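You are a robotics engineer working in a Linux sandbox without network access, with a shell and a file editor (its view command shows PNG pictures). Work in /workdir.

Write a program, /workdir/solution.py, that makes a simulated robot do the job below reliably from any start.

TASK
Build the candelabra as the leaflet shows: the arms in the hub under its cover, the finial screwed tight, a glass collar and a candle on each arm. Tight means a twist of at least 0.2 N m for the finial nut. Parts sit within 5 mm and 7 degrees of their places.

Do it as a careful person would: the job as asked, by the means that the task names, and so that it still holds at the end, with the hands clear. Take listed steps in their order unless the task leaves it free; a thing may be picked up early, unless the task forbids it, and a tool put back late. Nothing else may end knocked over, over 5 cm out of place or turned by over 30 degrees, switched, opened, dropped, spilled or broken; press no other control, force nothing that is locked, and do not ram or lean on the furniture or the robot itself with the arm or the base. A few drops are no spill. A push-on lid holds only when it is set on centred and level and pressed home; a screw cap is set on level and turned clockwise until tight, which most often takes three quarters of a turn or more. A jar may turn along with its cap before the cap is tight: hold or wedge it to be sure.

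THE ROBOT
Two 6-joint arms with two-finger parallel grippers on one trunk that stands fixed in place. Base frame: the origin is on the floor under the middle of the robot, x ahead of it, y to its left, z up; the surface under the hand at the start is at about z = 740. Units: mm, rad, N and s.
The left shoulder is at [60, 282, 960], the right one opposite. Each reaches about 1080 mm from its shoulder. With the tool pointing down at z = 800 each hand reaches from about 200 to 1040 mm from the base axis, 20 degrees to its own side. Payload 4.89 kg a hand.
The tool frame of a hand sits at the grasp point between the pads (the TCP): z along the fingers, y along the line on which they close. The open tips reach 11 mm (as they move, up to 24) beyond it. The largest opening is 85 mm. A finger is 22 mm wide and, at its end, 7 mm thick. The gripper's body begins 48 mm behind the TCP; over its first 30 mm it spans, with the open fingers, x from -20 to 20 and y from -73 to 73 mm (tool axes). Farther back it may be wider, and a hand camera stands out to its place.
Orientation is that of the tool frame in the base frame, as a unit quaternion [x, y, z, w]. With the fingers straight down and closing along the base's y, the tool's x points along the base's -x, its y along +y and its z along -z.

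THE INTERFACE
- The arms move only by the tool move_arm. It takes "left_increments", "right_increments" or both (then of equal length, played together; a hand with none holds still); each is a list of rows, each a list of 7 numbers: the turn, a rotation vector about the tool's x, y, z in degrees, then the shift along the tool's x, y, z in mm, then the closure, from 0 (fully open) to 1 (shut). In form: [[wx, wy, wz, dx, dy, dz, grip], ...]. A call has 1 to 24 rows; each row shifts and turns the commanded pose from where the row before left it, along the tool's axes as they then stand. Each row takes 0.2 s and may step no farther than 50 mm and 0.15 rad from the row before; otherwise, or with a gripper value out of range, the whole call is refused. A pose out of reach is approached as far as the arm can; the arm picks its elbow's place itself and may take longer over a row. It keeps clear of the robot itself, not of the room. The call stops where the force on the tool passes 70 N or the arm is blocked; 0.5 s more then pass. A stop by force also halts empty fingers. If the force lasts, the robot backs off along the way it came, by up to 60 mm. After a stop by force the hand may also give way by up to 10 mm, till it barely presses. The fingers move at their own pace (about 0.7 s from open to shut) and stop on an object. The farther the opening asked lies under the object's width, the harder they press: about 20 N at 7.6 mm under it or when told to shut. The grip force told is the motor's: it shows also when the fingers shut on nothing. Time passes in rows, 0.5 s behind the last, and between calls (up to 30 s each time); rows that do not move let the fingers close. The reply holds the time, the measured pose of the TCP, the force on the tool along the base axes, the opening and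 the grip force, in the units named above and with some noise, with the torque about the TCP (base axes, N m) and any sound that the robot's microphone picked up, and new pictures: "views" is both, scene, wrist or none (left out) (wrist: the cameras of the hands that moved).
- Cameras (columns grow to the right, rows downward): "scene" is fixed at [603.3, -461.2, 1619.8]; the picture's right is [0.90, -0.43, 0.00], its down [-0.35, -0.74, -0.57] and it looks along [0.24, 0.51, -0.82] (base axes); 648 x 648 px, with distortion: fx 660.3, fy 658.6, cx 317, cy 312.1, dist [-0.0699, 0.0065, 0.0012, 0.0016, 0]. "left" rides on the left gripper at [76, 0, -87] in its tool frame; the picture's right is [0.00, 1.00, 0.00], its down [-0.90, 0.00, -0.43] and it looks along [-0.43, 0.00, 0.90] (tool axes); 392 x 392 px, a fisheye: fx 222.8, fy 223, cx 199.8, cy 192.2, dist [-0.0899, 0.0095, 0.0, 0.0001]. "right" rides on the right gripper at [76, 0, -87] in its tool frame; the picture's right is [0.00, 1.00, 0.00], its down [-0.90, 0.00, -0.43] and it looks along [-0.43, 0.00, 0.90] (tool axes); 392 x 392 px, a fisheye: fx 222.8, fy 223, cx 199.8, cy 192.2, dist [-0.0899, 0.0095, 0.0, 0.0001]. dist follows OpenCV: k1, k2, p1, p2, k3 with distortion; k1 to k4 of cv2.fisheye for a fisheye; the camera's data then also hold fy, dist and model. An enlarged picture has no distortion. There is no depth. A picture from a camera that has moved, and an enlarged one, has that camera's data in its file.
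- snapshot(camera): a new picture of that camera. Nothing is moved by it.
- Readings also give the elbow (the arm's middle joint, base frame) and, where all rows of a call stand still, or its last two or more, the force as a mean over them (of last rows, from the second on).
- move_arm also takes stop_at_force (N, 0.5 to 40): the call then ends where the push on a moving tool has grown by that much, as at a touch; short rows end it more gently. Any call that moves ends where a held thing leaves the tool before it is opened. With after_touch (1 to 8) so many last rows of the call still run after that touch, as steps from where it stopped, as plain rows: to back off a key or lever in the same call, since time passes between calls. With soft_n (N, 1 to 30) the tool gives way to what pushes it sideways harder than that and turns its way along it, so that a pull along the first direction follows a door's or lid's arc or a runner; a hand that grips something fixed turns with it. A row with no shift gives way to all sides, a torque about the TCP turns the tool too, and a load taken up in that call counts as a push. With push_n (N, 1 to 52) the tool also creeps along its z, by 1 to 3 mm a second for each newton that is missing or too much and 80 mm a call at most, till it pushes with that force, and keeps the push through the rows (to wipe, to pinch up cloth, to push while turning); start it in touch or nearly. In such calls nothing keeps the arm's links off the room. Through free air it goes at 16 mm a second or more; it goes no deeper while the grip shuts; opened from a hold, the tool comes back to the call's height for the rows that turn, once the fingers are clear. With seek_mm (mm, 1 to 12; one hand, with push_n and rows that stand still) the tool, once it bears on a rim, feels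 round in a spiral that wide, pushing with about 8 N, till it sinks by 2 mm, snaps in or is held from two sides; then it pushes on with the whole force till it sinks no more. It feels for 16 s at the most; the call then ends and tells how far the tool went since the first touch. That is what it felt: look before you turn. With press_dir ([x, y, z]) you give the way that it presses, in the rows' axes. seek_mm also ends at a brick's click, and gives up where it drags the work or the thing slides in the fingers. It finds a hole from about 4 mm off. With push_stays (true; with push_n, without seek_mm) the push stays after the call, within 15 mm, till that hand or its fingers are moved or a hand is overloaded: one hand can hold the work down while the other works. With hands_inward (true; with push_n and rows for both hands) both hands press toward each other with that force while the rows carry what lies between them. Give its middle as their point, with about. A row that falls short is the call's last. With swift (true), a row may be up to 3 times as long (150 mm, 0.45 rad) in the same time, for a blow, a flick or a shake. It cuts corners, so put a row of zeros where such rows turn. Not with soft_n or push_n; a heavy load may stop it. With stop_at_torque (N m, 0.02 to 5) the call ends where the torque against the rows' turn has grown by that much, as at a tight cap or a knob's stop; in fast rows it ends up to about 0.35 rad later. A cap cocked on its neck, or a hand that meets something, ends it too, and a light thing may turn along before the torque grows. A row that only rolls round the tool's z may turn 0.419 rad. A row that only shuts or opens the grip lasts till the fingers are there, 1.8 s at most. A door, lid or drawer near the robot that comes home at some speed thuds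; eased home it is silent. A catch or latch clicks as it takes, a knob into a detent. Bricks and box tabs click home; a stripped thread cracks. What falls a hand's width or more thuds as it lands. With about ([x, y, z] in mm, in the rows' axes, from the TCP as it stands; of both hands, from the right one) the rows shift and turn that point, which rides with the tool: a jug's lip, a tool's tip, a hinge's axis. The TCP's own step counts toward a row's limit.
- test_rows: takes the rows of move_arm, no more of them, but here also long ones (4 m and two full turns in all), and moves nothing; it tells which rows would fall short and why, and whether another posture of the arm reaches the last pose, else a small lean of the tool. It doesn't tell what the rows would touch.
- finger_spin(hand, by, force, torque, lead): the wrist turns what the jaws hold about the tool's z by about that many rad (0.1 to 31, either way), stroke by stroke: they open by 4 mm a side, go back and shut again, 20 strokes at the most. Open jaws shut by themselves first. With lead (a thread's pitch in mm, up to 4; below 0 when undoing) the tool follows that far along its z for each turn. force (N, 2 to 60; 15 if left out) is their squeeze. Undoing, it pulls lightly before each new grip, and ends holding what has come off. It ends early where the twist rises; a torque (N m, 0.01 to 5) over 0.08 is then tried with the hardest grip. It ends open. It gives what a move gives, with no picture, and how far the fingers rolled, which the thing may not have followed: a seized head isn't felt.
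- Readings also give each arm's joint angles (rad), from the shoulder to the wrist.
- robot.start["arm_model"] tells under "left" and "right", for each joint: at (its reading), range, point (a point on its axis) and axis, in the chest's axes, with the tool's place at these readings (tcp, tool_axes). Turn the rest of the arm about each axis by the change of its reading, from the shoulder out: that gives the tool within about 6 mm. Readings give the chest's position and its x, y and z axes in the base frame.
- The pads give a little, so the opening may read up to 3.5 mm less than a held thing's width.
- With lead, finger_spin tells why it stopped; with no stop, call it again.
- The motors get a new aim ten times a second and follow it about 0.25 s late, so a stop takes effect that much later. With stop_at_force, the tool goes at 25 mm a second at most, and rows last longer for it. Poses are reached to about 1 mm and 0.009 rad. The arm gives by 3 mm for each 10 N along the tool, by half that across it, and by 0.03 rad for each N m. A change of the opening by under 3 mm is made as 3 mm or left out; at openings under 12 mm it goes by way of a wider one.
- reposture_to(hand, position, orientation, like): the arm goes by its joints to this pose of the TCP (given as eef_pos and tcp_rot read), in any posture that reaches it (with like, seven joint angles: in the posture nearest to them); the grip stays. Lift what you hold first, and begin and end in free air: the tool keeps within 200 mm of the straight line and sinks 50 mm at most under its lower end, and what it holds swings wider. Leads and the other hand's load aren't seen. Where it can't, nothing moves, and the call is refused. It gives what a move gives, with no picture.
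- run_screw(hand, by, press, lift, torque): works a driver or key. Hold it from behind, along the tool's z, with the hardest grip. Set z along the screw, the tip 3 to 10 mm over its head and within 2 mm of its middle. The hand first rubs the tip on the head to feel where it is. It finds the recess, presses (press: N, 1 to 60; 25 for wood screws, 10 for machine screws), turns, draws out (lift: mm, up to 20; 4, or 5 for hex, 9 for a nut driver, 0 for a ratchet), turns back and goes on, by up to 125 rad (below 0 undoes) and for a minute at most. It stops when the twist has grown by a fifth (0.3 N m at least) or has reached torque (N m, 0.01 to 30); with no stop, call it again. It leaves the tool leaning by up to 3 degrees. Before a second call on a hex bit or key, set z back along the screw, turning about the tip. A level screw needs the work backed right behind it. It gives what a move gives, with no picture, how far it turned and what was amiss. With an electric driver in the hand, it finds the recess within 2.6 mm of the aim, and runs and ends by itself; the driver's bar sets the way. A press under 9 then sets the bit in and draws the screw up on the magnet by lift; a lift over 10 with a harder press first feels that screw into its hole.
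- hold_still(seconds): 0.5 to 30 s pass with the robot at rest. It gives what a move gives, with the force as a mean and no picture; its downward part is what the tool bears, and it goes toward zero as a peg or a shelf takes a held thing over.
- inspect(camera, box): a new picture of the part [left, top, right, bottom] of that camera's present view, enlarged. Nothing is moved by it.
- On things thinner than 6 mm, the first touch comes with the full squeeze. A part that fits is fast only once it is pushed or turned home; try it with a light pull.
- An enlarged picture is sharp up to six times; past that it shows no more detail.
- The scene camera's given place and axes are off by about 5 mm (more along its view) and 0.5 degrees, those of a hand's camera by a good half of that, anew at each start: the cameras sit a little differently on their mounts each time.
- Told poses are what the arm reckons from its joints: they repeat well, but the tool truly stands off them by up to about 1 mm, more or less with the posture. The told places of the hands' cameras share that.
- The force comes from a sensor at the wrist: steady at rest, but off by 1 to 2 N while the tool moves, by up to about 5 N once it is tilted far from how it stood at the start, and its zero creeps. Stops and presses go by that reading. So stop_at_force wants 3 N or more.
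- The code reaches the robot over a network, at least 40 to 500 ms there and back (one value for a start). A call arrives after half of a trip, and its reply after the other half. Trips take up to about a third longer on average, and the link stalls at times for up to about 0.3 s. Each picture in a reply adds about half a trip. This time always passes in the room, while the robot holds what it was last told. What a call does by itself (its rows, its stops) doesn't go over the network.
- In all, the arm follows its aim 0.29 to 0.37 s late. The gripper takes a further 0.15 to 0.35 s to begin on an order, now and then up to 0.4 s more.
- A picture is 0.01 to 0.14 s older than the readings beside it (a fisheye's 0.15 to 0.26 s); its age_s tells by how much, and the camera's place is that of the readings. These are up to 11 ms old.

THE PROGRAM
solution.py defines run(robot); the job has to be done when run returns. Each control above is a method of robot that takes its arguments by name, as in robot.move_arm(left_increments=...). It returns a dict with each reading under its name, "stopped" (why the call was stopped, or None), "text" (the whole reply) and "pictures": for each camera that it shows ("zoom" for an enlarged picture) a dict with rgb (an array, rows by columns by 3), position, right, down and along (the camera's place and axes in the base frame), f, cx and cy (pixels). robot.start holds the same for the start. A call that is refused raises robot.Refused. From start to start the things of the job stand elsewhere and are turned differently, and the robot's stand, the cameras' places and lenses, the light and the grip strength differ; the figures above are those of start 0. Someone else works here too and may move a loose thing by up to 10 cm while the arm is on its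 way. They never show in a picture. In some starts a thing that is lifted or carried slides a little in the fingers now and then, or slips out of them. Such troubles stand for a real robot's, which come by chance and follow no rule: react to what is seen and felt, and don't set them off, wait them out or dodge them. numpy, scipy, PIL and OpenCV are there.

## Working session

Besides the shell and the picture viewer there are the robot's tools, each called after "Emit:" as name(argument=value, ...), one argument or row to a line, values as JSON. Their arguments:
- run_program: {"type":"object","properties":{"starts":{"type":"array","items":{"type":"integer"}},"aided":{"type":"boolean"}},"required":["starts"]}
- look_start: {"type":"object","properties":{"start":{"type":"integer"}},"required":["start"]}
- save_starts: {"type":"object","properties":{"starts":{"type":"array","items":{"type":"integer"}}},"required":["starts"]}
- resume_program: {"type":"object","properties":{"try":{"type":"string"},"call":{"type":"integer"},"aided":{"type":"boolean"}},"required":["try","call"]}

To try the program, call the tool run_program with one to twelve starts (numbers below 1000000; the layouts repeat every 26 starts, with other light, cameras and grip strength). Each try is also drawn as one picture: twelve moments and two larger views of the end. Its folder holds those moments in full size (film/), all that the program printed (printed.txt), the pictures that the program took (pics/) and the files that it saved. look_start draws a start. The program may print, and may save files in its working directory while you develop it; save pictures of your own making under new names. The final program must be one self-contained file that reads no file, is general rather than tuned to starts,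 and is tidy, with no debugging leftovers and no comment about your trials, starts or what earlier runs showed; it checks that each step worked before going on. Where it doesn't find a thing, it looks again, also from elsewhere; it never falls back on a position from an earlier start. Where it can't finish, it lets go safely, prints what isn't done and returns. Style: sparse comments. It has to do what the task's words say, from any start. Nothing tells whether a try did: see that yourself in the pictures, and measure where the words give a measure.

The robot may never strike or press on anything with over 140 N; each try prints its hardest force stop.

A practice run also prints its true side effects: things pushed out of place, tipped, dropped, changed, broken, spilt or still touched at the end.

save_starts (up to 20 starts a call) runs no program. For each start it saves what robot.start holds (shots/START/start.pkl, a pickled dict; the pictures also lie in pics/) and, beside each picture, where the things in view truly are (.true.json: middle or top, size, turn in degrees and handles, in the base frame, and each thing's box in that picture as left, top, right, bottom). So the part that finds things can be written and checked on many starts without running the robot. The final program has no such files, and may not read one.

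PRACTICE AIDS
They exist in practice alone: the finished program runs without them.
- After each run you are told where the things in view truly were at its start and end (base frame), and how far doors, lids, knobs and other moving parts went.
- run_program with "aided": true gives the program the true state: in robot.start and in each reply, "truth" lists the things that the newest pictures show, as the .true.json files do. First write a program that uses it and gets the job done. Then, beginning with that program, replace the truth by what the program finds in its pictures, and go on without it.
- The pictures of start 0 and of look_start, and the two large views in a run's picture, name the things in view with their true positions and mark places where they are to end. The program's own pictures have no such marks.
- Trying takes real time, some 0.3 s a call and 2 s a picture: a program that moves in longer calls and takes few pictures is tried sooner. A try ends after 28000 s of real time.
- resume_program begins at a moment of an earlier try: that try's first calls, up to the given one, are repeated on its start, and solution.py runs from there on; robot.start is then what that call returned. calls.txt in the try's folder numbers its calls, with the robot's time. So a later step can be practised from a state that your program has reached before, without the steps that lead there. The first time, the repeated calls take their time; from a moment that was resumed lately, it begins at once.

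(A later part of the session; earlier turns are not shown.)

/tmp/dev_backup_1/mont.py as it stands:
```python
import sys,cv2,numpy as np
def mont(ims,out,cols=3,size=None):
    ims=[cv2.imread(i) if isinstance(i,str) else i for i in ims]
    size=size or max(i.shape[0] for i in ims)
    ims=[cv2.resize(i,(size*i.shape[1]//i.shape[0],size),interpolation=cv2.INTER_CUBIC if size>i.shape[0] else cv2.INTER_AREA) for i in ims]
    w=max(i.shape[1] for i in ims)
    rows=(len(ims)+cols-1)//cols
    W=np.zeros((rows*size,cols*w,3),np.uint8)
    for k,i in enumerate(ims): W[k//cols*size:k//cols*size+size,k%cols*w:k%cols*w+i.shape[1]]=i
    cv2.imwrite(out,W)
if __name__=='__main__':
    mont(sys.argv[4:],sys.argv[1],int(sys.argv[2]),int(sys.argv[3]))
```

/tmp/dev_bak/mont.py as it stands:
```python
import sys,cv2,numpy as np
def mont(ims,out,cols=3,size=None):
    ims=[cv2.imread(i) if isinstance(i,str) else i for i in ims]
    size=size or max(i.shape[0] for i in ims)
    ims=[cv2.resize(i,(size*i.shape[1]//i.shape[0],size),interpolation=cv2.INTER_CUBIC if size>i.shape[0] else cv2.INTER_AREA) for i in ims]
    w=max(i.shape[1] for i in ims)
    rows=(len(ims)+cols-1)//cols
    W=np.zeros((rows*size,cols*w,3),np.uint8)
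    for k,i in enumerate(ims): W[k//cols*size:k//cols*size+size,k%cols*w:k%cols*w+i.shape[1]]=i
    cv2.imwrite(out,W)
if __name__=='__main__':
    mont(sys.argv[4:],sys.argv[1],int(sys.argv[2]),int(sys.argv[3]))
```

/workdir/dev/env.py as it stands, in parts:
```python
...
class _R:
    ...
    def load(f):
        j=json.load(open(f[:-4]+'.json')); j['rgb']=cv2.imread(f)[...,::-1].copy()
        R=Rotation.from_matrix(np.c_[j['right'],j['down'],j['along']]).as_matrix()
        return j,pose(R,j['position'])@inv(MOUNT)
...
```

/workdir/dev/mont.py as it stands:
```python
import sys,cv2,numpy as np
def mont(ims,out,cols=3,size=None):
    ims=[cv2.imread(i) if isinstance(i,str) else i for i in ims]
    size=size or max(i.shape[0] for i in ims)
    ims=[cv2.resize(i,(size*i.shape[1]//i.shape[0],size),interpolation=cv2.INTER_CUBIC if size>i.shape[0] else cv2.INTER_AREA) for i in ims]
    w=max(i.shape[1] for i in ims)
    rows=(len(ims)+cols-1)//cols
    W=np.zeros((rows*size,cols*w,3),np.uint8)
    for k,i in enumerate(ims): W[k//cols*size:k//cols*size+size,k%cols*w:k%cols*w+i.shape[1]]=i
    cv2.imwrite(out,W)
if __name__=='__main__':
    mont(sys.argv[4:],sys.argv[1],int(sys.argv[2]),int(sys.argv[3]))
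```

Emit:
run_program(
  starts=[101,25,1014,1015,1016,1017,1018,1019,1020,1021,1022,1023],
  aided=false,
)

```text
start 101: the program ran to its end; ended at 1783 s after 750 calls; force stops 0; side effects: none; picture: runs/037_start101/film.png
truly, at the start (base frame, mm): candelabra foot middle [834.0, 114.0, 821.0], turned 125.0 degrees; glass bead middle [957.0, 521.0, 763.0], turned 24.0 degrees; hub cover middle [707.0, -289.0, 756.0], turned -32.0 degrees; arm hub middle [932.0, 285.0, 767.0], turned 140.0 degrees; candelabra arm middle [771.0, 333.0, 761.0], turned 29.0 degrees; glass collar middle [704.0, -112.0, 758.0], turned 75.0 degrees; short candle middle [895.0, -80.0, 795.0], turned -90.0 degrees; candelabra arm middle [796.0, 426.0, 761.0], turned 41.0 degrees; glass collar middle [810.0, -155.0, 758.0], turned -90.0 degrees; short candle middle [895.0, -155.0, 795.0], turned -90.0 degrees; candelabra arm middle [890.0, 466.0, 784.0], turned -90.0 degrees; glass collar middle [823.0, -259.0, 758.0], turned 116.0 degrees; short candle middle [895.0, -230.0, 795.0], turned -90.0 degrees; finial nut middle [960.0, -156.0, 753.0], turned 132.0 degrees; parts board middle [810.0, -155.0, 752.0], turned -90.0 degrees
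truly, at the end (base frame, mm): candelabra foot middle [687.0, 100.0, 821.0], turned 125.0 degrees; glass bead middle [687.0, 99.0, 803.0], turned -18.0 degrees; hub cover middle [687.0, 100.0, 878.0], turned 27.0 degrees; arm hub middle [687.0, 100.0, 847.0], turned 151.0 degrees; candelabra arm middle [652.0, 156.0, 861.0], turned 121.0 degrees; glass collar middle [786.0, 101.0, 874.0], turned 140.0 degrees; short candle middle [634.0, 186.0, 917.0], turned -27.0 degrees; candelabra arm middle [655.0, 42.0, 861.0], turned -119.0 degrees; glass collar middle [635.0, 185.0, 874.0], turned -58.0 degrees; short candle middle [788.0, 102.0, 917.0], turned -105.0 degrees; candelabra arm middle [753.0, 101.0, 861.0], turned 1.0 degrees; glass collar middle [639.0, 13.0, 874.0], turned 133.0 degrees; short candle middle [638.0, 11.0, 917.0], turned -74.0 degrees; finial nut middle [687.0, 100.0, 910.0], turned -120.0 degrees; parts board middle [810.0, 415.0, 754.0], turned -90.0 degrees
Trying again, as the arm has swung round in the fingers.
Trying again, as the finial slipped out of the fingers.
Trying again, as no finial can be grasped.
Trying again, as no finial can be grasped.
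Trying again, as no finial can be grasped.
Trying again, as the collar slipped out of the fingers.
Trying again, as the fingers did not close well on the collar.
The candelabra is built.

start 25: the program ran to its end; ended at 1512 s after 663 calls; force stops 0; side effects: none; picture: runs/037_start25/film.png
truly, at the start (base frame, mm): candelabra foot middle [868.0, -3.0, 821.0], turned -106.0 degrees; glass bead middle [761.0, 247.0, 771.0], turned -153.0 degrees; hub cover middle [709.0, -256.0, 759.0], turned -98.0 degrees; arm hub middle [913.0, 219.0, 768.0], turned 140.0 degrees; candelabra arm middle [689.0, 385.0, 756.0], turned 103.0 degrees; glass collar middle [963.0, -216.0, 755.0], turned -13.0 degrees; short candle middle [910.0, -206.0, 795.0], turned -93.0 degrees; candelabra arm middle [826.0, 397.0, 784.0], turned -105.0 degrees; glass collar middle [792.0, -273.0, 758.0], turned -20.0 degrees; short candle middle [906.0, -281.0, 795.0], turned -93.0 degrees; candelabra arm middle [942.0, 343.0, 762.0], turned 85.0 degrees; glass collar middle [817.0, -361.0, 758.0], turned -93.0 degrees; short candle middle [902.0, -355.0, 795.0], turned -93.0 degrees; finial nut middle [697.0, -384.0, 761.0], turned -46.0 degrees; parts board middle [821.0, -276.0, 752.0], turned -93.0 degrees; parts board middle [812.0, 347.0, 754.0], turned -105.0 degrees
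truly, at the end (base frame, mm): candelabra foot middle [687.0, 2.0, 821.0], turned -91.0 degrees; glass bead middle [687.0, 2.0, 803.0], turned 105.0 degrees; hub cover middle [687.0, 1.0, 878.0], turned -82.0 degrees; arm hub middle [688.0, 2.0, 847.0], turned 151.0 degrees; candelabra arm middle [653.0, 58.0, 861.0], turned 121.0 degrees; glass collar middle [787.0, 4.0, 874.0], turned 3.0 degrees; short candle middle [638.0, -87.0, 917.0], turned -91.0 degrees; candelabra arm middle [754.0, 3.0, 861.0], turned 1.0 degrees; glass collar middle [635.0, 87.0, 874.0], turned 11.0 degrees; short candle middle [635.0, 88.0, 917.0], turned -60.0 degrees; candelabra arm middle [656.0, -56.0, 861.0], turned -119.0 degrees; glass collar middle [639.0, -86.0, 874.0], turned -62.0 degrees; short candle middle [788.0, 4.0, 917.0], turned -63.0 degrees; finial nut middle [687.0, 2.0, 910.0], turned -174.0 degrees; parts board middle [812.0, 348.0, 754.0], turned -105.0 degrees
Trying again, as the bead slipped out of the fingers.
Trying again, as the arm slipped out of the fingers.
Trying again, as the arm has slid in the fingers.
The candelabra is built.

start 1014: the program ran to its end; ended at 708 s after 297 calls; force stops 0; side effects: cand arm2 on the floor; picture: runs/037_start1014/film.png
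truly, at the start (base frame, mm): candelabra foot middle [866.0, 149.0, 821.0], turned -130.0 degrees; glass bead middle [736.0, 297.0, 771.0], turned -71.0 degrees; hub cover middle [657.0, -151.0, 756.0], turned 37.0 degrees; arm hub middle [893.0, 303.0, 769.0], turned -147.0 degrees; candelabra arm middle [628.0, 431.0, 756.0], turned 120.0 degrees; glass collar middle [769.0, -82.0, 758.0], turned 180.0 degrees; short candle middle [873.0, -89.0, 795.0], turned -80.0 degrees; candelabra arm middle [786.0, 451.0, 784.0], turned -91.0 degrees; glass collar middle [823.0, -183.0, 758.0], turned -94.0 degrees; short candle middle [886.0, -163.0, 795.0], turned -80.0 degrees; candelabra arm middle [940.0, 435.0, 755.0], turned -75.0 degrees; glass collar middle [818.0, -261.0, 758.0], turned -80.0 degrees; short candle middle [900.0, -237.0, 795.0], turned -80.0 degrees; finial nut middle [727.0, -262.0, 761.0], turned 56.0 degrees; parts board middle [803.0, -178.0, 752.0], turned -80.0 degrees; parts board middle [785.0, 399.0, 754.0], turned -91.0 degrees
truly, at the end (base frame, mm): candelabra foot middle [685.0, 100.0, 821.0], turned -145.0 degrees; glass bead middle [686.0, 100.0, 803.0], turned -85.0 degrees; hub cover middle [657.0, -151.0, 756.0], turned 37.0 degrees; arm hub middle [686.0, 100.0, 847.0], turned 146.0 degrees; candelabra arm middle [657.0, 160.0, 860.0], turned 116.0 degrees; glass collar middle [769.0, -82.0, 758.0], turned 180.0 degrees; short candle middle [873.0, -89.0, 795.0], turned -80.0 degrees; candelabra arm middle [751.0, 95.0, 861.0], turned -5.0 degrees; glass collar middle [823.0, -183.0, 758.0], turned -94.0 degrees; short candle middle [886.0, -163.0, 795.0], turned -80.0 degrees; candelabra arm middle [524.0, -349.0,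 13.0], turned 13.0 degrees; glass collar middle [818.0, -261.0, 758.0], turned -80.0 degrees; short candle middle [900.0, -237.0, 795.0], turned -80.0 degrees; finial nut middle [727.0, -262.0, 761.0], turned 56.0 degrees; parts board middle [785.0, 399.0, 754.0], turned -91.0 degrees
Trying again, as the arm slipped out of the fingers.
Trying again, as the arm has slid in the fingers.
Trying again, as the arm cannot be brought to its place in this grasp.
Trying again, as the arm cannot be brought to its place in this grasp.
Trying again, as the arm cannot be brought to its place in this grasp.
Trying again, as the arm cannot be brought to its place in this grasp.
Trying again, as the arm cannot be brought to its place in this grasp.
Trying again, as the arm cannot be brought to its place in this grasp.
Trying again, as the arm cannot be brought to its place in this grasp.
Trying again, as the arm cannot be brought to its place in this grasp.
Trying again, as the arm cannot be brought to its place in this grasp.
Stopped, as the arm cannot be brought to its place in this grasp. Not done: arm, cover, finial, collar, collar, collar, candle, candle, candle.

start 1015: the program ran to its end; ended at 1243 s after 535 calls; force stops 0; side effects: none; picture: runs/037_start1015/film.png
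truly, at the start (base frame, mm): candelabra foot middle [886.0, 91.0, 821.0], turned 177.0 degrees; glass bead middle [653.0, 580.0, 763.0], turned -90.0 degrees; hub cover middle [732.0, -266.0, 759.0], turned 47.0 degrees; arm hub middle [650.0, 285.0, 765.0], turned -71.0 degrees; candelabra arm middle [669.0, 447.0, 756.0], turned -126.0 degrees; glass collar middle [964.0, -273.0, 750.0], turned -117.0 degrees; short candle middle [895.0, -80.0, 795.0], turned -90.0 degrees; candelabra arm middle [796.0, 454.0, 784.0], turned -90.0 degrees; glass collar middle [819.0, -139.0, 758.0], turned 47.0 degrees; short candle middle [895.0, -155.0, 795.0], turned -90.0 degrees; candelabra arm middle [913.0, 307.0, 777.0], turned 84.0 degrees; glass collar middle [810.0, -240.0, 758.0], turned -90.0 degrees; short candle middle [895.0, -230.0, 795.0], turned -90.0 degrees; finial nut middle [832.0, -64.0, 761.0], turned -126.0 degrees; parts board middle [810.0, -155.0, 752.0], turned -90.0 degrees
truly, at the end (base frame, mm): candelabra foot middle [687.0, 71.0, 821.0], turned -178.0 degrees; glass bead middle [687.0, 72.0, 803.0], turned -151.0 degrees; hub cover middle [687.0, 71.0, 878.0], turned 81.0 degrees; arm hub middle [687.0, 72.0, 847.0], turned -93.0 degrees; candelabra arm middle [652.0, 16.0, 861.0], turned -123.0 degrees; glass collar middle [632.0, -12.0, 874.0], turned -105.0 degrees; short candle middle [788.0, 65.0, 917.0], turned -107.0 degrees; candelabra arm middle [753.0, 68.0, 861.0], turned -3.0 degrees; glass collar middle [642.0, 160.0, 874.0], turned 75.0 degrees; short candle middle [641.0, 161.0, 917.0], turned -62.0 degrees; candelabra arm middle [657.0, 130.0, 861.0], turned 117.0 degrees; glass collar middle [787.0, 66.0, 874.0],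 turned -77.0 degrees; short candle middle [632.0, -13.0, 917.0], turned -75.0 degrees; finial nut middle [687.0, 71.0, 910.0], turned -100.0 degrees; parts board middle [795.0, 403.0, 754.0], turned -90.0 degrees
The candelabra is built.

start 1016: the program ran to its end; ended at 1410 s after 581 calls; force stops 0; side effects: none; picture: runs/037_start1016/film.png
truly, at the start (base frame, mm): candelabra foot middle [873.0, 99.0, 821.0], turned -35.0 degrees; glass bead middle [642.0, 343.0, 764.0], turned 89.0 degrees; hub cover middle [697.0, -198.0, 759.0], turned -61.0 degrees; arm hub middle [838.0, 306.0, 769.0], turned 140.0 degrees; candelabra arm middle [728.0, 539.0, 756.0], turned 139.0 degrees; glass collar middle [782.0, -58.0, 758.0], turned -8.0 degrees; short candle middle [905.0, -105.0, 795.0], turned -94.0 degrees; candelabra arm middle [795.0, 435.0, 761.0], turned 65.0 degrees; glass collar middle [816.0, -174.0, 758.0], turned -94.0 degrees; short candle middle [901.0, -179.0, 795.0], turned -94.0 degrees; candelabra arm middle [939.0, 481.0, 777.0], turned -179.0 degrees; glass collar middle [788.0, -253.0, 758.0], turned -78.0 degrees; short candle middle [896.0, -254.0, 795.0], turned -94.0 degrees; finial nut middle [698.0, -273.0, 761.0], turned 127.0 degrees; parts board middle [816.0, -174.0, 752.0], turned -94.0 degrees
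truly, at the end (base frame, mm): candelabra foot middle [760.0, 119.0, 821.0], turned -20.0 degrees; glass bead middle [759.0, 120.0, 803.0], turned 177.0 degrees; hub cover middle [760.0, 119.0, 878.0], turned -32.0 degrees; arm hub middle [760.0, 120.0, 847.0], turned 150.0 degrees; candelabra arm middle [726.0, 176.0, 861.0], turned 121.0 degrees; glass collar middle [859.0, 119.0, 874.0], turned 8.0 degrees; short candle middle [709.0, 32.0, 917.0], turned -72.0 degrees; candelabra arm middle [727.0, 63.0, 861.0], turned -120.0 degrees; glass collar middle [710.0, 34.0, 874.0], turned -78.0 degrees; short candle middle [708.0, 207.0, 917.0], turned -61.0 degrees; candelabra arm middle [826.0, 119.0, 861.0], turned 0.0 degrees; glass collar middle [709.0, 205.0, 874.0], turned -50.0 degrees; short candle middle [860.0, 119.0, 917.0], turned -49.0 degrees; finial nut middle [760.0, 119.0, 910.0], turned -131.0 degrees; parts board middle [819.0, 413.0, 754.0], turned -87.0 degrees
The candelabra is built.

start 1017: the program ran to its end; ended at 1387 s after 555 calls; force stops 0; side effects: none; picture: runs/037_start1017/film.png
truly, at the start (base frame, mm): candelabra foot middle [881.0, 223.0, 821.0], turned -162.0 degrees; glass bead middle [654.0, 409.0, 764.0], turned -73.0 degrees; hub cover middle [702.0, -6.0, 759.0], turned -130.0 degrees; arm hub middle [852.0, 380.0, 766.0], turned 29.0 degrees; candelabra arm middle [688.0, 624.0, 756.0], turned -138.0 degrees; glass collar middle [713.0, -176.0, 758.0], turned -8.0 degrees; short candle middle [892.0, 7.0, 795.0], turned -94.0 degrees; candelabra arm middle [828.0, 552.0, 783.0], turned 47.0 degrees; glass collar middle [827.0, -57.0, 758.0], turned -23.0 degrees; short candle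 middle [887.0, -68.0, 795.0], turned -94.0 degrees; candelabra arm middle [891.0, 505.0, 761.0], turned -38.0 degrees; glass collar middle [797.0, -147.0, 758.0], turned -94.0 degrees; short candle middle [882.0, -143.0, 795.0], turned -94.0 degrees; finial nut middle [848.0, 48.0, 761.0], turned 28.0 degrees; parts board middle [802.0, -63.0, 752.0], turned -94.0 degrees
truly, at the end (base frame, mm): candelabra foot middle [689.0, 201.0, 821.0], turned -150.0 degrees; glass bead middle [689.0, 201.0, 803.0], turned -28.0 degrees; hub cover middle [689.0, 201.0, 878.0], turned -116.0 degrees; arm hub middle [689.0, 201.0, 847.0], turned 31.0 degrees; candelabra arm middle [655.0, 257.0, 861.0], turned 121.0 degrees; glass collar middle [789.0, 201.0, 874.0], turned 23.0 degrees; short candle middle [640.0, 112.0, 917.0], turned -79.0 degrees; candelabra arm middle [755.0, 201.0, 861.0], turned 0.0 degrees; glass collar middle [641.0, 113.0, 874.0], turned -8.0 degrees; short candle middle [637.0, 287.0, 917.0], turned -60.0 degrees; candelabra arm middle [657.0, 143.0, 861.0], turned -119.0 degrees; glass collar middle [638.0, 286.0, 874.0], turned -3.0 degrees; short candle middle [790.0, 201.0, 917.0], turned -29.0 degrees; finial nut middle [689.0, 201.0, 910.0], turned -153.0 degrees; parts board middle [828.0, 517.0, 754.0], turned -99.0 degrees
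Trying again, as the collar slipped out of the fingers.
The candelabra is built.

start 1018: the program ran to its end; ended at 1420 s after 582 calls; force stops 0; side effects: none; picture: runs/037_start1018/film.png
truly, at the start (base frame, mm): candelabra foot middle [832.0, 142.0, 821.0], turned -40.0 degrees; glass bead middle [721.0, 303.0, 771.0], turned 17.0 degrees; hub cover middle [678.0, -96.0, 759.0], turned 124.0 degrees; arm hub middle [918.0, 343.0, 769.0], turned -43.0 degrees; candelabra arm middle [684.0, 540.0, 762.0], turned -103.0 degrees; glass collar middle [785.0, -26.0, 758.0], turned 20.0 degrees; short candle middle [877.0, -62.0, 795.0], turned -84.0 degrees; candelabra arm middle [857.0, 442.0, 769.0], turned -113.0 degrees; glass collar middle [810.0, -158.0, 758.0], turned 0.0 degrees; short candle middle [884.0, -136.0, 795.0], turned -84.0 degrees; candelabra arm middle [979.0, 459.0, 753.0], turned 122.0 degrees; glass collar middle [786.0, -255.0, 758.0], turned -158.0 degrees; short candle middle [891.0, -211.0, 795.0], turned -84.0 degrees; finial nut middle [957.0, -271.0, 753.0], turned 58.0 degrees; parts board middle [799.0, -145.0, 752.0], turned -84.0 degrees; parts board middle [801.0, 402.0, 754.0], turned -89.0 degrees
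truly, at the end (base frame, mm): candelabra foot middle [687.0, 131.0, 821.0], turned -40.0 degrees; glass bead middle [688.0, 131.0, 803.0], turned 2.0 degrees; hub cover middle [687.0, 130.0, 878.0], turned 139.0 degrees; arm hub middle [688.0, 131.0, 847.0], turned -87.0 degrees; candelabra arm middle [754.0, 134.0, 861.0], turned 3.0 degrees; glass collar middle [788.0, 135.0, 874.0], turned 6.0 degrees; short candle middle [788.0, 135.0, 917.0], turned -72.0 degrees; candelabra arm middle [651.0, 186.0, 861.0], turned 124.0 degrees; glass collar middle [642.0, 41.0, 874.0], turned 18.0 degrees; short candle middle [632.0, 214.0, 917.0], turned -43.0 degrees; candelabra arm middle [658.0, 72.0, 861.0], turned -117.0 degrees; glass collar middle [633.0, 213.0, 874.0], turned -140.0 degrees; short candle middle [642.0, 40.0, 917.0], turned -57.0 degrees; finial nut middle [687.0, 131.0, 910.0], turned -74.0 degrees; parts board middle [801.0, 402.0, 754.0], turned -89.0 degrees
Trying again, as the collar slipped out of the fingers.
The candelabra is built.

start 1019: the program ran to its end; ended at 1539 s after 636 calls; force stops 0; side effects: none; picture: runs/037_start1019/film.png
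truly, at the start (base frame, mm): candelabra foot middle [848.0, -100.0, 821.0], turned 140.0 degrees; glass bead middle [665.0, 108.0, 763.0], turned -25.0 degrees; hub cover middle [656.0, -390.0, 755.0], turned -40.0 degrees; arm hub middle [660.0, 322.0, 761.0], turned 180.0 degrees; candelabra arm middle [1001.0, 269.0, 753.0], turned -120.0 degrees; glass collar middle [808.0, -246.0, 758.0], turned -172.0 degrees; short candle middle [891.0, -271.0, 795.0], turned -92.0 degrees; candelabra arm middle [810.0, 301.0, 770.0], turned -128.0 degrees; glass collar middle [804.0, -343.0, 758.0], turned -92.0 degrees; short candle middle [889.0, -346.0, 795.0], turned -92.0 degrees; candelabra arm middle [793.0, 196.0, 761.0], turned -100.0 degrees; glass collar middle [781.0, -436.0, 758.0], turned 30.0 degrees; short candle middle [886.0, -421.0, 795.0], turned -92.0 degrees; finial nut middle [956.0, -245.0, 753.0], turned -113.0 degrees; parts board middle [804.0, -343.0, 752.0], turned -92.0 degrees; parts board middle [827.0, 226.0, 754.0], turned -91.0 degrees
truly, at the end (base frame, mm): candelabra foot middle [690.0, -80.0, 821.0], turned 157.0 degrees; glass bead middle [691.0, -80.0, 803.0], turned -39.0 degrees; hub cover middle [691.0, -79.0, 878.0], turned -9.0 degrees; arm hub middle [690.0, -79.0, 847.0], turned 150.0 degrees; candelabra arm middle [657.0, -137.0, 861.0], turned -120.0 degrees; glass collar middle [640.0, -167.0, 874.0], turned -157.0 degrees; short candle middle [640.0, -167.0, 917.0], turned -99.0 degrees; candelabra arm middle [657.0, -22.0, 861.0], turned 119.0 degrees; glass collar middle [641.0, 8.0, 874.0], turned -62.0 degrees; short candle middle [640.0, 9.0, 917.0], turned -62.0 degrees; candelabra arm middle [756.0, -79.0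, 861.0], turned 0.0 degrees; glass collar middle [789.0, -79.0, 874.0], turned 60.0 degrees; short candle middle [792.0, -80.0, 917.0], turned -78.0 degrees; finial nut middle [690.0, -80.0, 910.0], turned -148.0 degrees; parts board middle [804.0, -343.0, 752.0], turned -92.0 degrees
Trying again, as the arm does not seem to sit in its place.
Trying again, as the cover does not go on.
The candelabra is built.

start 1020: the program ran to its end; ended at 1119 s after 519 calls; force stops 0; side effects: none; picture: runs/037_start1020/film.png
truly, at the start (base frame, mm): candelabra foot middle [856.0, 233.0, 821.0], turned 44.0 degrees; glass bead middle [719.0, 413.0, 771.0], turned 25.0 degrees; hub cover middle [742.0, 10.0, 759.0], turned -91.0 degrees; arm hub middle [821.0, 441.0, 769.0], turned -146.0 degrees; candelabra arm middle [703.0, 546.0, 777.0], turned -51.0 degrees; glass collar middle [684.0, -88.0, 755.0], turned 166.0 degrees; short candle middle [907.0, 22.0, 795.0], turned -91.0 degrees; candelabra arm middle [808.0, 569.0, 784.0], turned -93.0 degrees; glass collar middle [820.0, -52.0, 758.0], turned -91.0 degrees; short candle middle [905.0, -53.0, 795.0], turned -91.0 degrees; candelabra arm middle [932.0, 658.0, 772.0], turned -83.0 degrees; glass collar middle [781.0, -143.0, 758.0], turned -3.0 degrees; short candle middle [904.0, -128.0, 795.0], turned -91.0 degrees; finial nut middle [658.0, 0.0, 753.0], turned -121.0 degrees; parts board middle [820.0, -52.0, 752.0], turned -91.0 degrees; parts board middle [805.0, 518.0, 754.0], turned -93.0 degrees
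truly, at the end (base frame, mm): candelabra foot middle [686.0, 211.0, 821.0], turned 29.0 degrees; glass bead middle [686.0, 212.0, 803.0], turned 10.0 degrees; hub cover middle [687.0, 211.0, 878.0], turned -76.0 degrees; arm hub middle [686.0, 212.0, 847.0], turned 149.0 degrees; candelabra arm middle [752.0, 211.0, 861.0], turned 0.0 degrees; glass collar middle [787.0, 211.0, 874.0], turned -148.0 degrees; short candle middle [636.0, 125.0, 917.0], turned -124.0 degrees; candelabra arm middle [653.0, 269.0, 861.0], turned 120.0 degrees; glass collar middle [636.0, 125.0, 874.0], turned -77.0 degrees; short candle middle [636.0, 298.0, 917.0], turned -72.0 degrees; candelabra arm middle [653.0, 154.0, 861.0], turned -120.0 degrees; glass collar middle [636.0, 298.0, 874.0], turned 28.0 degrees; short candle middle [787.0, 211.0, 917.0], turned -75.0 degrees; finial nut middle [686.0, 211.0, 910.0], turned -72.0 degrees; parts board middle [805.0, 518.0, 754.0], turned -93.0 degrees
The candelabra is built.

start 1021: the program ran to its end; ended at 1282 s after 543 calls; force stops 0; side effects: none; picture: runs/037_start1021/film.png
truly, at the start (base frame, mm): candelabra foot middle [861.0, 119.0, 821.0], turned 76.0 degrees; glass bead middle [752.0, 287.0, 771.0], turned -98.0 degrees; hub cover middle [678.0, -85.0, 759.0], turned 114.0 degrees; arm hub middle [841.0, 321.0, 769.0], turned -146.0 degrees; candelabra arm middle [689.0, 492.0, 777.0], turned -27.0 degrees; glass collar middle [694.0, -234.0, 758.0], turned 85.0 degrees; short candle middle [877.0, -71.0, 795.0], turned -89.0 degrees; candelabra arm middle [809.0, 453.0, 784.0], turned -90.0 degrees; glass collar middle [787.0, -138.0, 758.0], turned -168.0 degrees; short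 candle middle [879.0, -146.0, 795.0], turned -89.0 degrees; candelabra arm middle [914.0, 469.0, 777.0], turned -153.0 degrees; glass collar middle [787.0, -256.0, 758.0], turned -175.0 degrees; short candle middle [880.0, -221.0, 795.0], turned -89.0 degrees; finial nut middle [955.0, -88.0, 753.0], turned 164.0 degrees; parts board middle [794.0, -148.0, 752.0], turned -89.0 degrees
truly, at the end (base frame, mm): candelabra foot middle [686.0, 110.0, 821.0], turned 92.0 degrees; glass bead middle [686.0, 110.0, 803.0], turned -113.0 degrees; hub cover middle [686.0, 110.0, 878.0], turned 129.0 degrees; arm hub middle [686.0, 110.0, 847.0], turned 174.0 degrees; candelabra arm middle [746.0, 138.0, 861.0], turned 24.0 degrees; glass collar middle [777.0, 151.0, 874.0], turned 79.0 degrees; short candle middle [778.0, 152.0, 917.0], turned -79.0 degrees; candelabra arm middle [633.0, 149.0, 861.0], turned 144.0 degrees; glass collar middle [605.0, 169.0, 874.0], turned -143.0 degrees; short candle middle [604.0, 169.0, 917.0], turned -65.0 degrees; candelabra arm middle [680.0, 44.0, 861.0], turned -96.0 degrees; glass collar middle [676.0, 11.0, 874.0], turned -152.0 degrees; short candle middle [676.0, 10.0, 917.0], turned -66.0 degrees; finial nut middle [686.0, 110.0, 910.0], turned -10.0 degrees; parts board middle [809.0, 401.0, 754.0], turned -90.0 degrees
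Trying again, as the hub is not where it was.
Trying again, as the hub does not seem to sit in its place.
Trying again, as the right arm did not get there: None.
Trying again, as the right arm did not get there: None.
Trying again, as the right arm did not get there: None.
The candelabra is built.

start 1022: the program ran to its end; ended at 1514 s after 552 calls; force stops 0; side effects: none; picture: runs/037_start1022/film.png
truly, at the start (base frame, mm): candelabra foot middle [868.0, 85.0, 821.0], turned 101.0 degrees; glass bead middle [722.0, 479.0, 771.0], turned -159.0 degrees; hub cover middle [669.0, -132.0, 756.0], turned 85.0 degrees; arm hub middle [945.0, 268.0, 766.0], turned 83.0 degrees; candelabra arm middle [650.0, 408.0, 753.0], turned -109.0 degrees; glass collar middle [659.0, -278.0, 751.0], turned 111.0 degrees; short candle middle [895.0, -130.0, 795.0], turned -90.0 degrees; candelabra arm middle [827.0, 410.0, 784.0], turned -99.0 degrees; glass collar middle [837.0, -191.0, 758.0], turned 76.0 degrees; short candle middle [895.0, -205.0, 795.0], turned -90.0 degrees; candelabra arm middle [669.0, 287.0, 756.0], turned -139.0 degrees; glass collar middle [831.0, -288.0, 758.0], turned 10.0 degrees; short candle middle [895.0, -280.0, 795.0], turned -90.0 degrees; finial nut middle [718.0, -198.0, 761.0], turned -168.0 degrees; parts board middle [819.0, 359.0, 754.0], turned -99.0 degrees; parts board middle [810.0, -205.0, 752.0], turned -90.0 degrees
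truly, at the end (base frame, mm): candelabra foot middle [689.0, 60.0, 821.0], turned 101.0 degrees; glass bead middle [689.0, 61.0, 803.0], turned 156.0 degrees; hub cover middle [689.0, 61.0, 878.0], turned 100.0 degrees; arm hub middle [689.0, 61.0, 847.0], turned 31.0 degrees; candelabra arm middle [655.0, 117.0, 861.0], turned 121.0 degrees; glass collar middle [789.0, 61.0, 874.0], turned 127.0 degrees; short candle middle [791.0, 61.0, 917.0], turned -120.0 degrees; candelabra arm middle [755.0, 61.0, 861.0], turned 0.0 degrees; glass collar middle [640.0, -26.0, 874.0], turned 92.0 degrees; short candle middle [637.0, 147.0, 917.0], turned -59.0 degrees; candelabra arm middle [657.0, 3.0, 861.0], turned -119.0 degrees; glass collar middle [637.0, 146.0, 874.0], turned 41.0 degrees; short candle middle [640.0, -27.0, 917.0], turned -75.0 degrees; finial nut middle [689.0, 60.0, 910.0], turned -86.0 degrees; parts board middle [819.0, 359.0, 754.0], turned -99.0 degrees
The candelabra is built.

start 1023: the program ran to its end; ended at 1213 s after 529 calls; force stops 0; side effects: none; picture: runs/037_start1023/film.png
truly, at the start (base frame, mm): candelabra foot middle [861.0, 139.0, 821.0], turned -123.0 degrees; glass bead middle [789.0, 336.0, 771.0], turned -148.0 degrees; hub cover middle [669.0, -174.0, 759.0], turned 177.0 degrees; arm hub middle [912.0, 354.0, 769.0], turned -145.0 degrees; candelabra arm middle [611.0, 343.0, 749.0], turned -35.0 degrees; glass collar middle [770.0, -95.0, 758.0], turned -78.0 degrees; short candle middle [855.0, -87.0, 795.0], turned -78.0 degrees; candelabra arm middle [810.0, 477.0, 784.0], turned -94.0 degrees; glass collar middle [788.0, -178.0, 758.0], turned -78.0 degrees; short candle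 middle [871.0, -160.0, 795.0], turned -78.0 degrees; candelabra arm middle [976.0, 473.0, 771.0], turned -137.0 degrees; glass collar middle [806.0, -261.0, 758.0], turned -78.0 degrees; short candle middle [887.0, -234.0, 795.0], turned -78.0 degrees; finial nut middle [731.0, -288.0, 761.0], turned -124.0 degrees; parts board middle [806.0, 426.0, 754.0], turned -94.0 degrees; parts board middle [788.0, -178.0, 752.0], turned -78.0 degrees
truly, at the end (base frame, mm): candelabra foot middle [689.0, 101.0, 821.0], turned -124.0 degrees; glass bead middle [689.0, 101.0, 803.0], turned -177.0 degrees; hub cover middle [689.0, 101.0, 878.0], turned -168.0 degrees; arm hub middle [689.0, 101.0, 847.0], turned 150.0 degrees; candelabra arm middle [657.0, 44.0, 861.0], turned -120.0 degrees; glass collar middle [789.0, 101.0, 874.0], turned -62.0 degrees; short candle middle [791.0, 101.0, 917.0], turned -78.0 degrees; candelabra arm middle [755.0, 101.0, 861.0], turned 0.0 degrees; glass collar middle [638.0, 186.0, 874.0], turned -31.0 degrees; short candle middle [638.0, 187.0, 917.0], turned -48.0 degrees; candelabra arm middle [655.0, 158.0, 861.0], turned 121.0 degrees; glass collar middle [639.0, 14.0, 874.0], turned -48.0 degrees; short candle middle [639.0, 14.0, 917.0], turned -61.0 degrees; finial nut middle [689.0, 101.0, 910.0], turned -127.0 degrees; parts board middle [806.0, 426.0, 754.0], turned -94.0 degrees
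The candelabra is built.
```

View /workdir/runs/037_start1014/film.png

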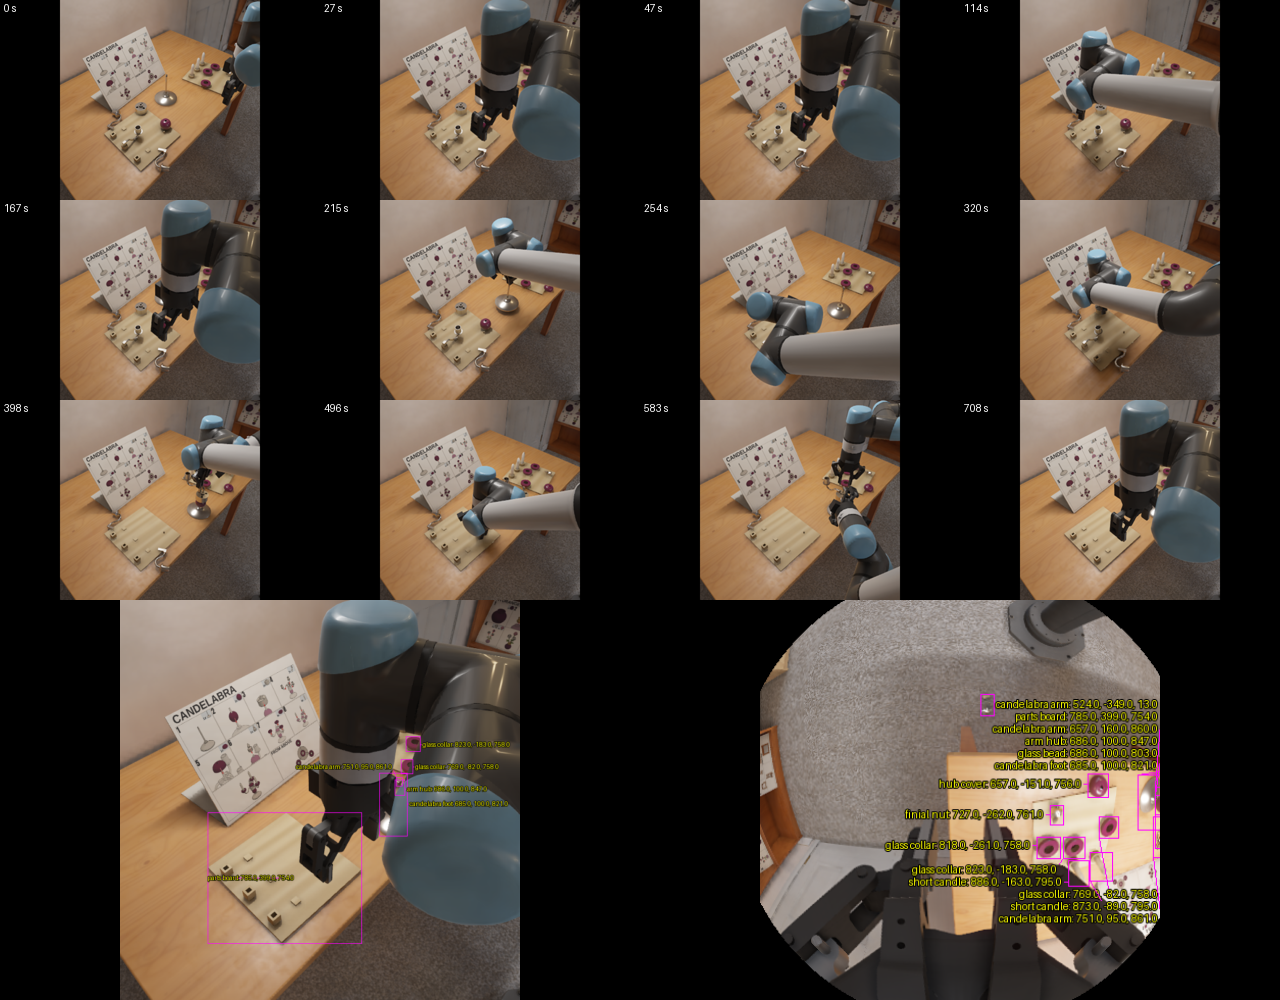

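```bash
cd /workdir && cp solution.py dev/final_037.txt; ls runs/037_start1014 runs/037_start1014/film; tail -75 runs/037_start1014/calls.txt | tr '\n' ';'; ls runs/037_start1014/pics | tail -40 | tr '\n' ' '
```

```text
runs/037_start1014:
calls.txt
film
film.png
pics
printed.txt
solution.py

runs/037_start1014/film:
00_0s.png
01_27s.png
02_47s.png
03_114s.png
04_167s.png
05_215s.png
06_254s.png
07_320s.png
08_398s.png
09_496s.png
10_583s.png
11_708s.png
223 518.3 s move_arm;224 521.7 s move_arm;225 524.0 s move_arm;226 526.8 s move_arm;227 528.1 s hold_still;228 528.4 s inspect;229 528.8 s inspect;230 530.8 s move_arm;231 533.3 s move_arm;232 535.0 s move_arm;233 536.5 s move_arm;234 538.1 s move_arm;235 542.8 s move_arm;236 548.6 s move_arm;237 551.2 s move_arm;238 552.5 s hold_still;239 553.0 s inspect;240 553.5 s inspect;241 555.7 s move_arm;242 557.5 s move_arm;243 561.0 s move_arm;244 562.3 s hold_still;245 562.6 s inspect;246 563.2 s inspect;247 571.5 s move_arm;248 574.2 s move_arm;249 579.1 s move_arm;250 580.9 s move_arm;251 582.8 s move_arm;252 584.1 s hold_still;253 584.5 s inspect;254 587.8 s move_arm;255 592.0 s move_arm;256 595.4 s move_arm;257 596.8 s hold_still;258 597.1 s inspect;259 600.3 s move_arm;260 601.6 s hold_still;261 601.9 s inspect;262 610.1 s move_arm;263 615.3 s move_arm;264 616.6 s hold_still;265 617.0 s inspect;266 618.9 s move_arm;267 621.5 s move_arm;268 623.3 s move_arm;269 625.8 s move_arm;270 632.1 s move_arm;271 636.7 s move_arm;272 638.1 s move_arm;273 642.7 s move_arm;274 644.0 s hold_still;275 644.3 s inspect;276 644.8 s inspect;277 654.4 s move_arm;278 656.9 s move_arm;279 658.9 s move_arm;280 660.5 s move_arm;281 662.3 s move_arm;282 665.3 s move_arm;283 671.1 s move_arm;284 673.7 s move_arm;285 675.1 s hold_still;286 675.4 s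 inspect;287 677.8 s move_arm;288 681.4 s move_arm;289 682.7 s hold_still;290 683.0 s inspect;291 683.5 s inspect;292 684.6 s inspect;293 696.0 s move_arm;294 701.2 s move_arm;295 702.8 s move_arm;296 704.3 s move_arm;297 708.1 s move_arm;237_zoom.json 237_zoom.png 241_zoom.json 241_zoom.png 244_zoom.json 244_zoom.png 249_zoom.json 249_zoom.png 263_zoom.json 263_zoom.png 264_zoom.json 264_zoom.png 275_zoom.json 275_zoom.png 276_zoom.json 276_zoom.png 281_zoom.json 281_zoom.png 282_zoom.json 282_zoom.png 290_zoom.json 290_zoom.png 295_zoom.json 295_zoom.png 298_zoom.json 298_zoom.png 303_zoom.json 303_zoom.png 313_zoom.json 313_zoom.png 314_zoom.json 314_zoom.png 325_zoom.json 325_zoom.png 329_zoom.json 329_zoom.png 330_zoom.json 330_zoom.png 331_zoom.json 331_zoom.png 
```

```bash
cd /workdir && python3 - <<'E'
import sys,cv2,json; sys.path.insert(0,'dev')
from mont import mont
ims=[]
for k in (290,295,298,303,313,314,325,329,330,331):
    im=cv2.imread(f'runs/037_start1014/pics/{k}_zoom.png'); j=json.load(open(f'runs/037_start1014/pics/{k}_zoom.json'))
    print(k,j['position'],j['along'])
    cv2.putText(im,str(k),(5,25),0,.8,(0,0,255),2); ims.append(im)
mont(ims,'m1.png',4,400)
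E
```

```text
290 [710.9, 50.7, 1044.5] [-0.1937, 0.386, -0.902]
295 [863.6, 434.6, 962.2] [0.5725, -0.1496, -0.8062]
298 [910.5, 604.3, 895.8] [0.1609, -0.9108, -0.3801]
303 [887.8, 367.6, 934.1] [0.2116, 0.4144, -0.8852]
313 [725.6, 410.8, 996.5] [-0.0706, -0.8725, -0.4836]
314 [659.3, 143.0, 1069.3] [0.5333, 0.5699, -0.6252]
325 [632.1, 16.8, 1066.3] [0.2366, 0.3593, -0.9027]
329 [711.6, 293.8, 954.0] [0.0961, -0.9835, -0.1532]
330 [631.7, 16.3, 1065.8] [0.2369, 0.3591, -0.9027]
331 [631.7, 16.3, 1065.8] [0.2369, 0.3591, -0.9027]
```

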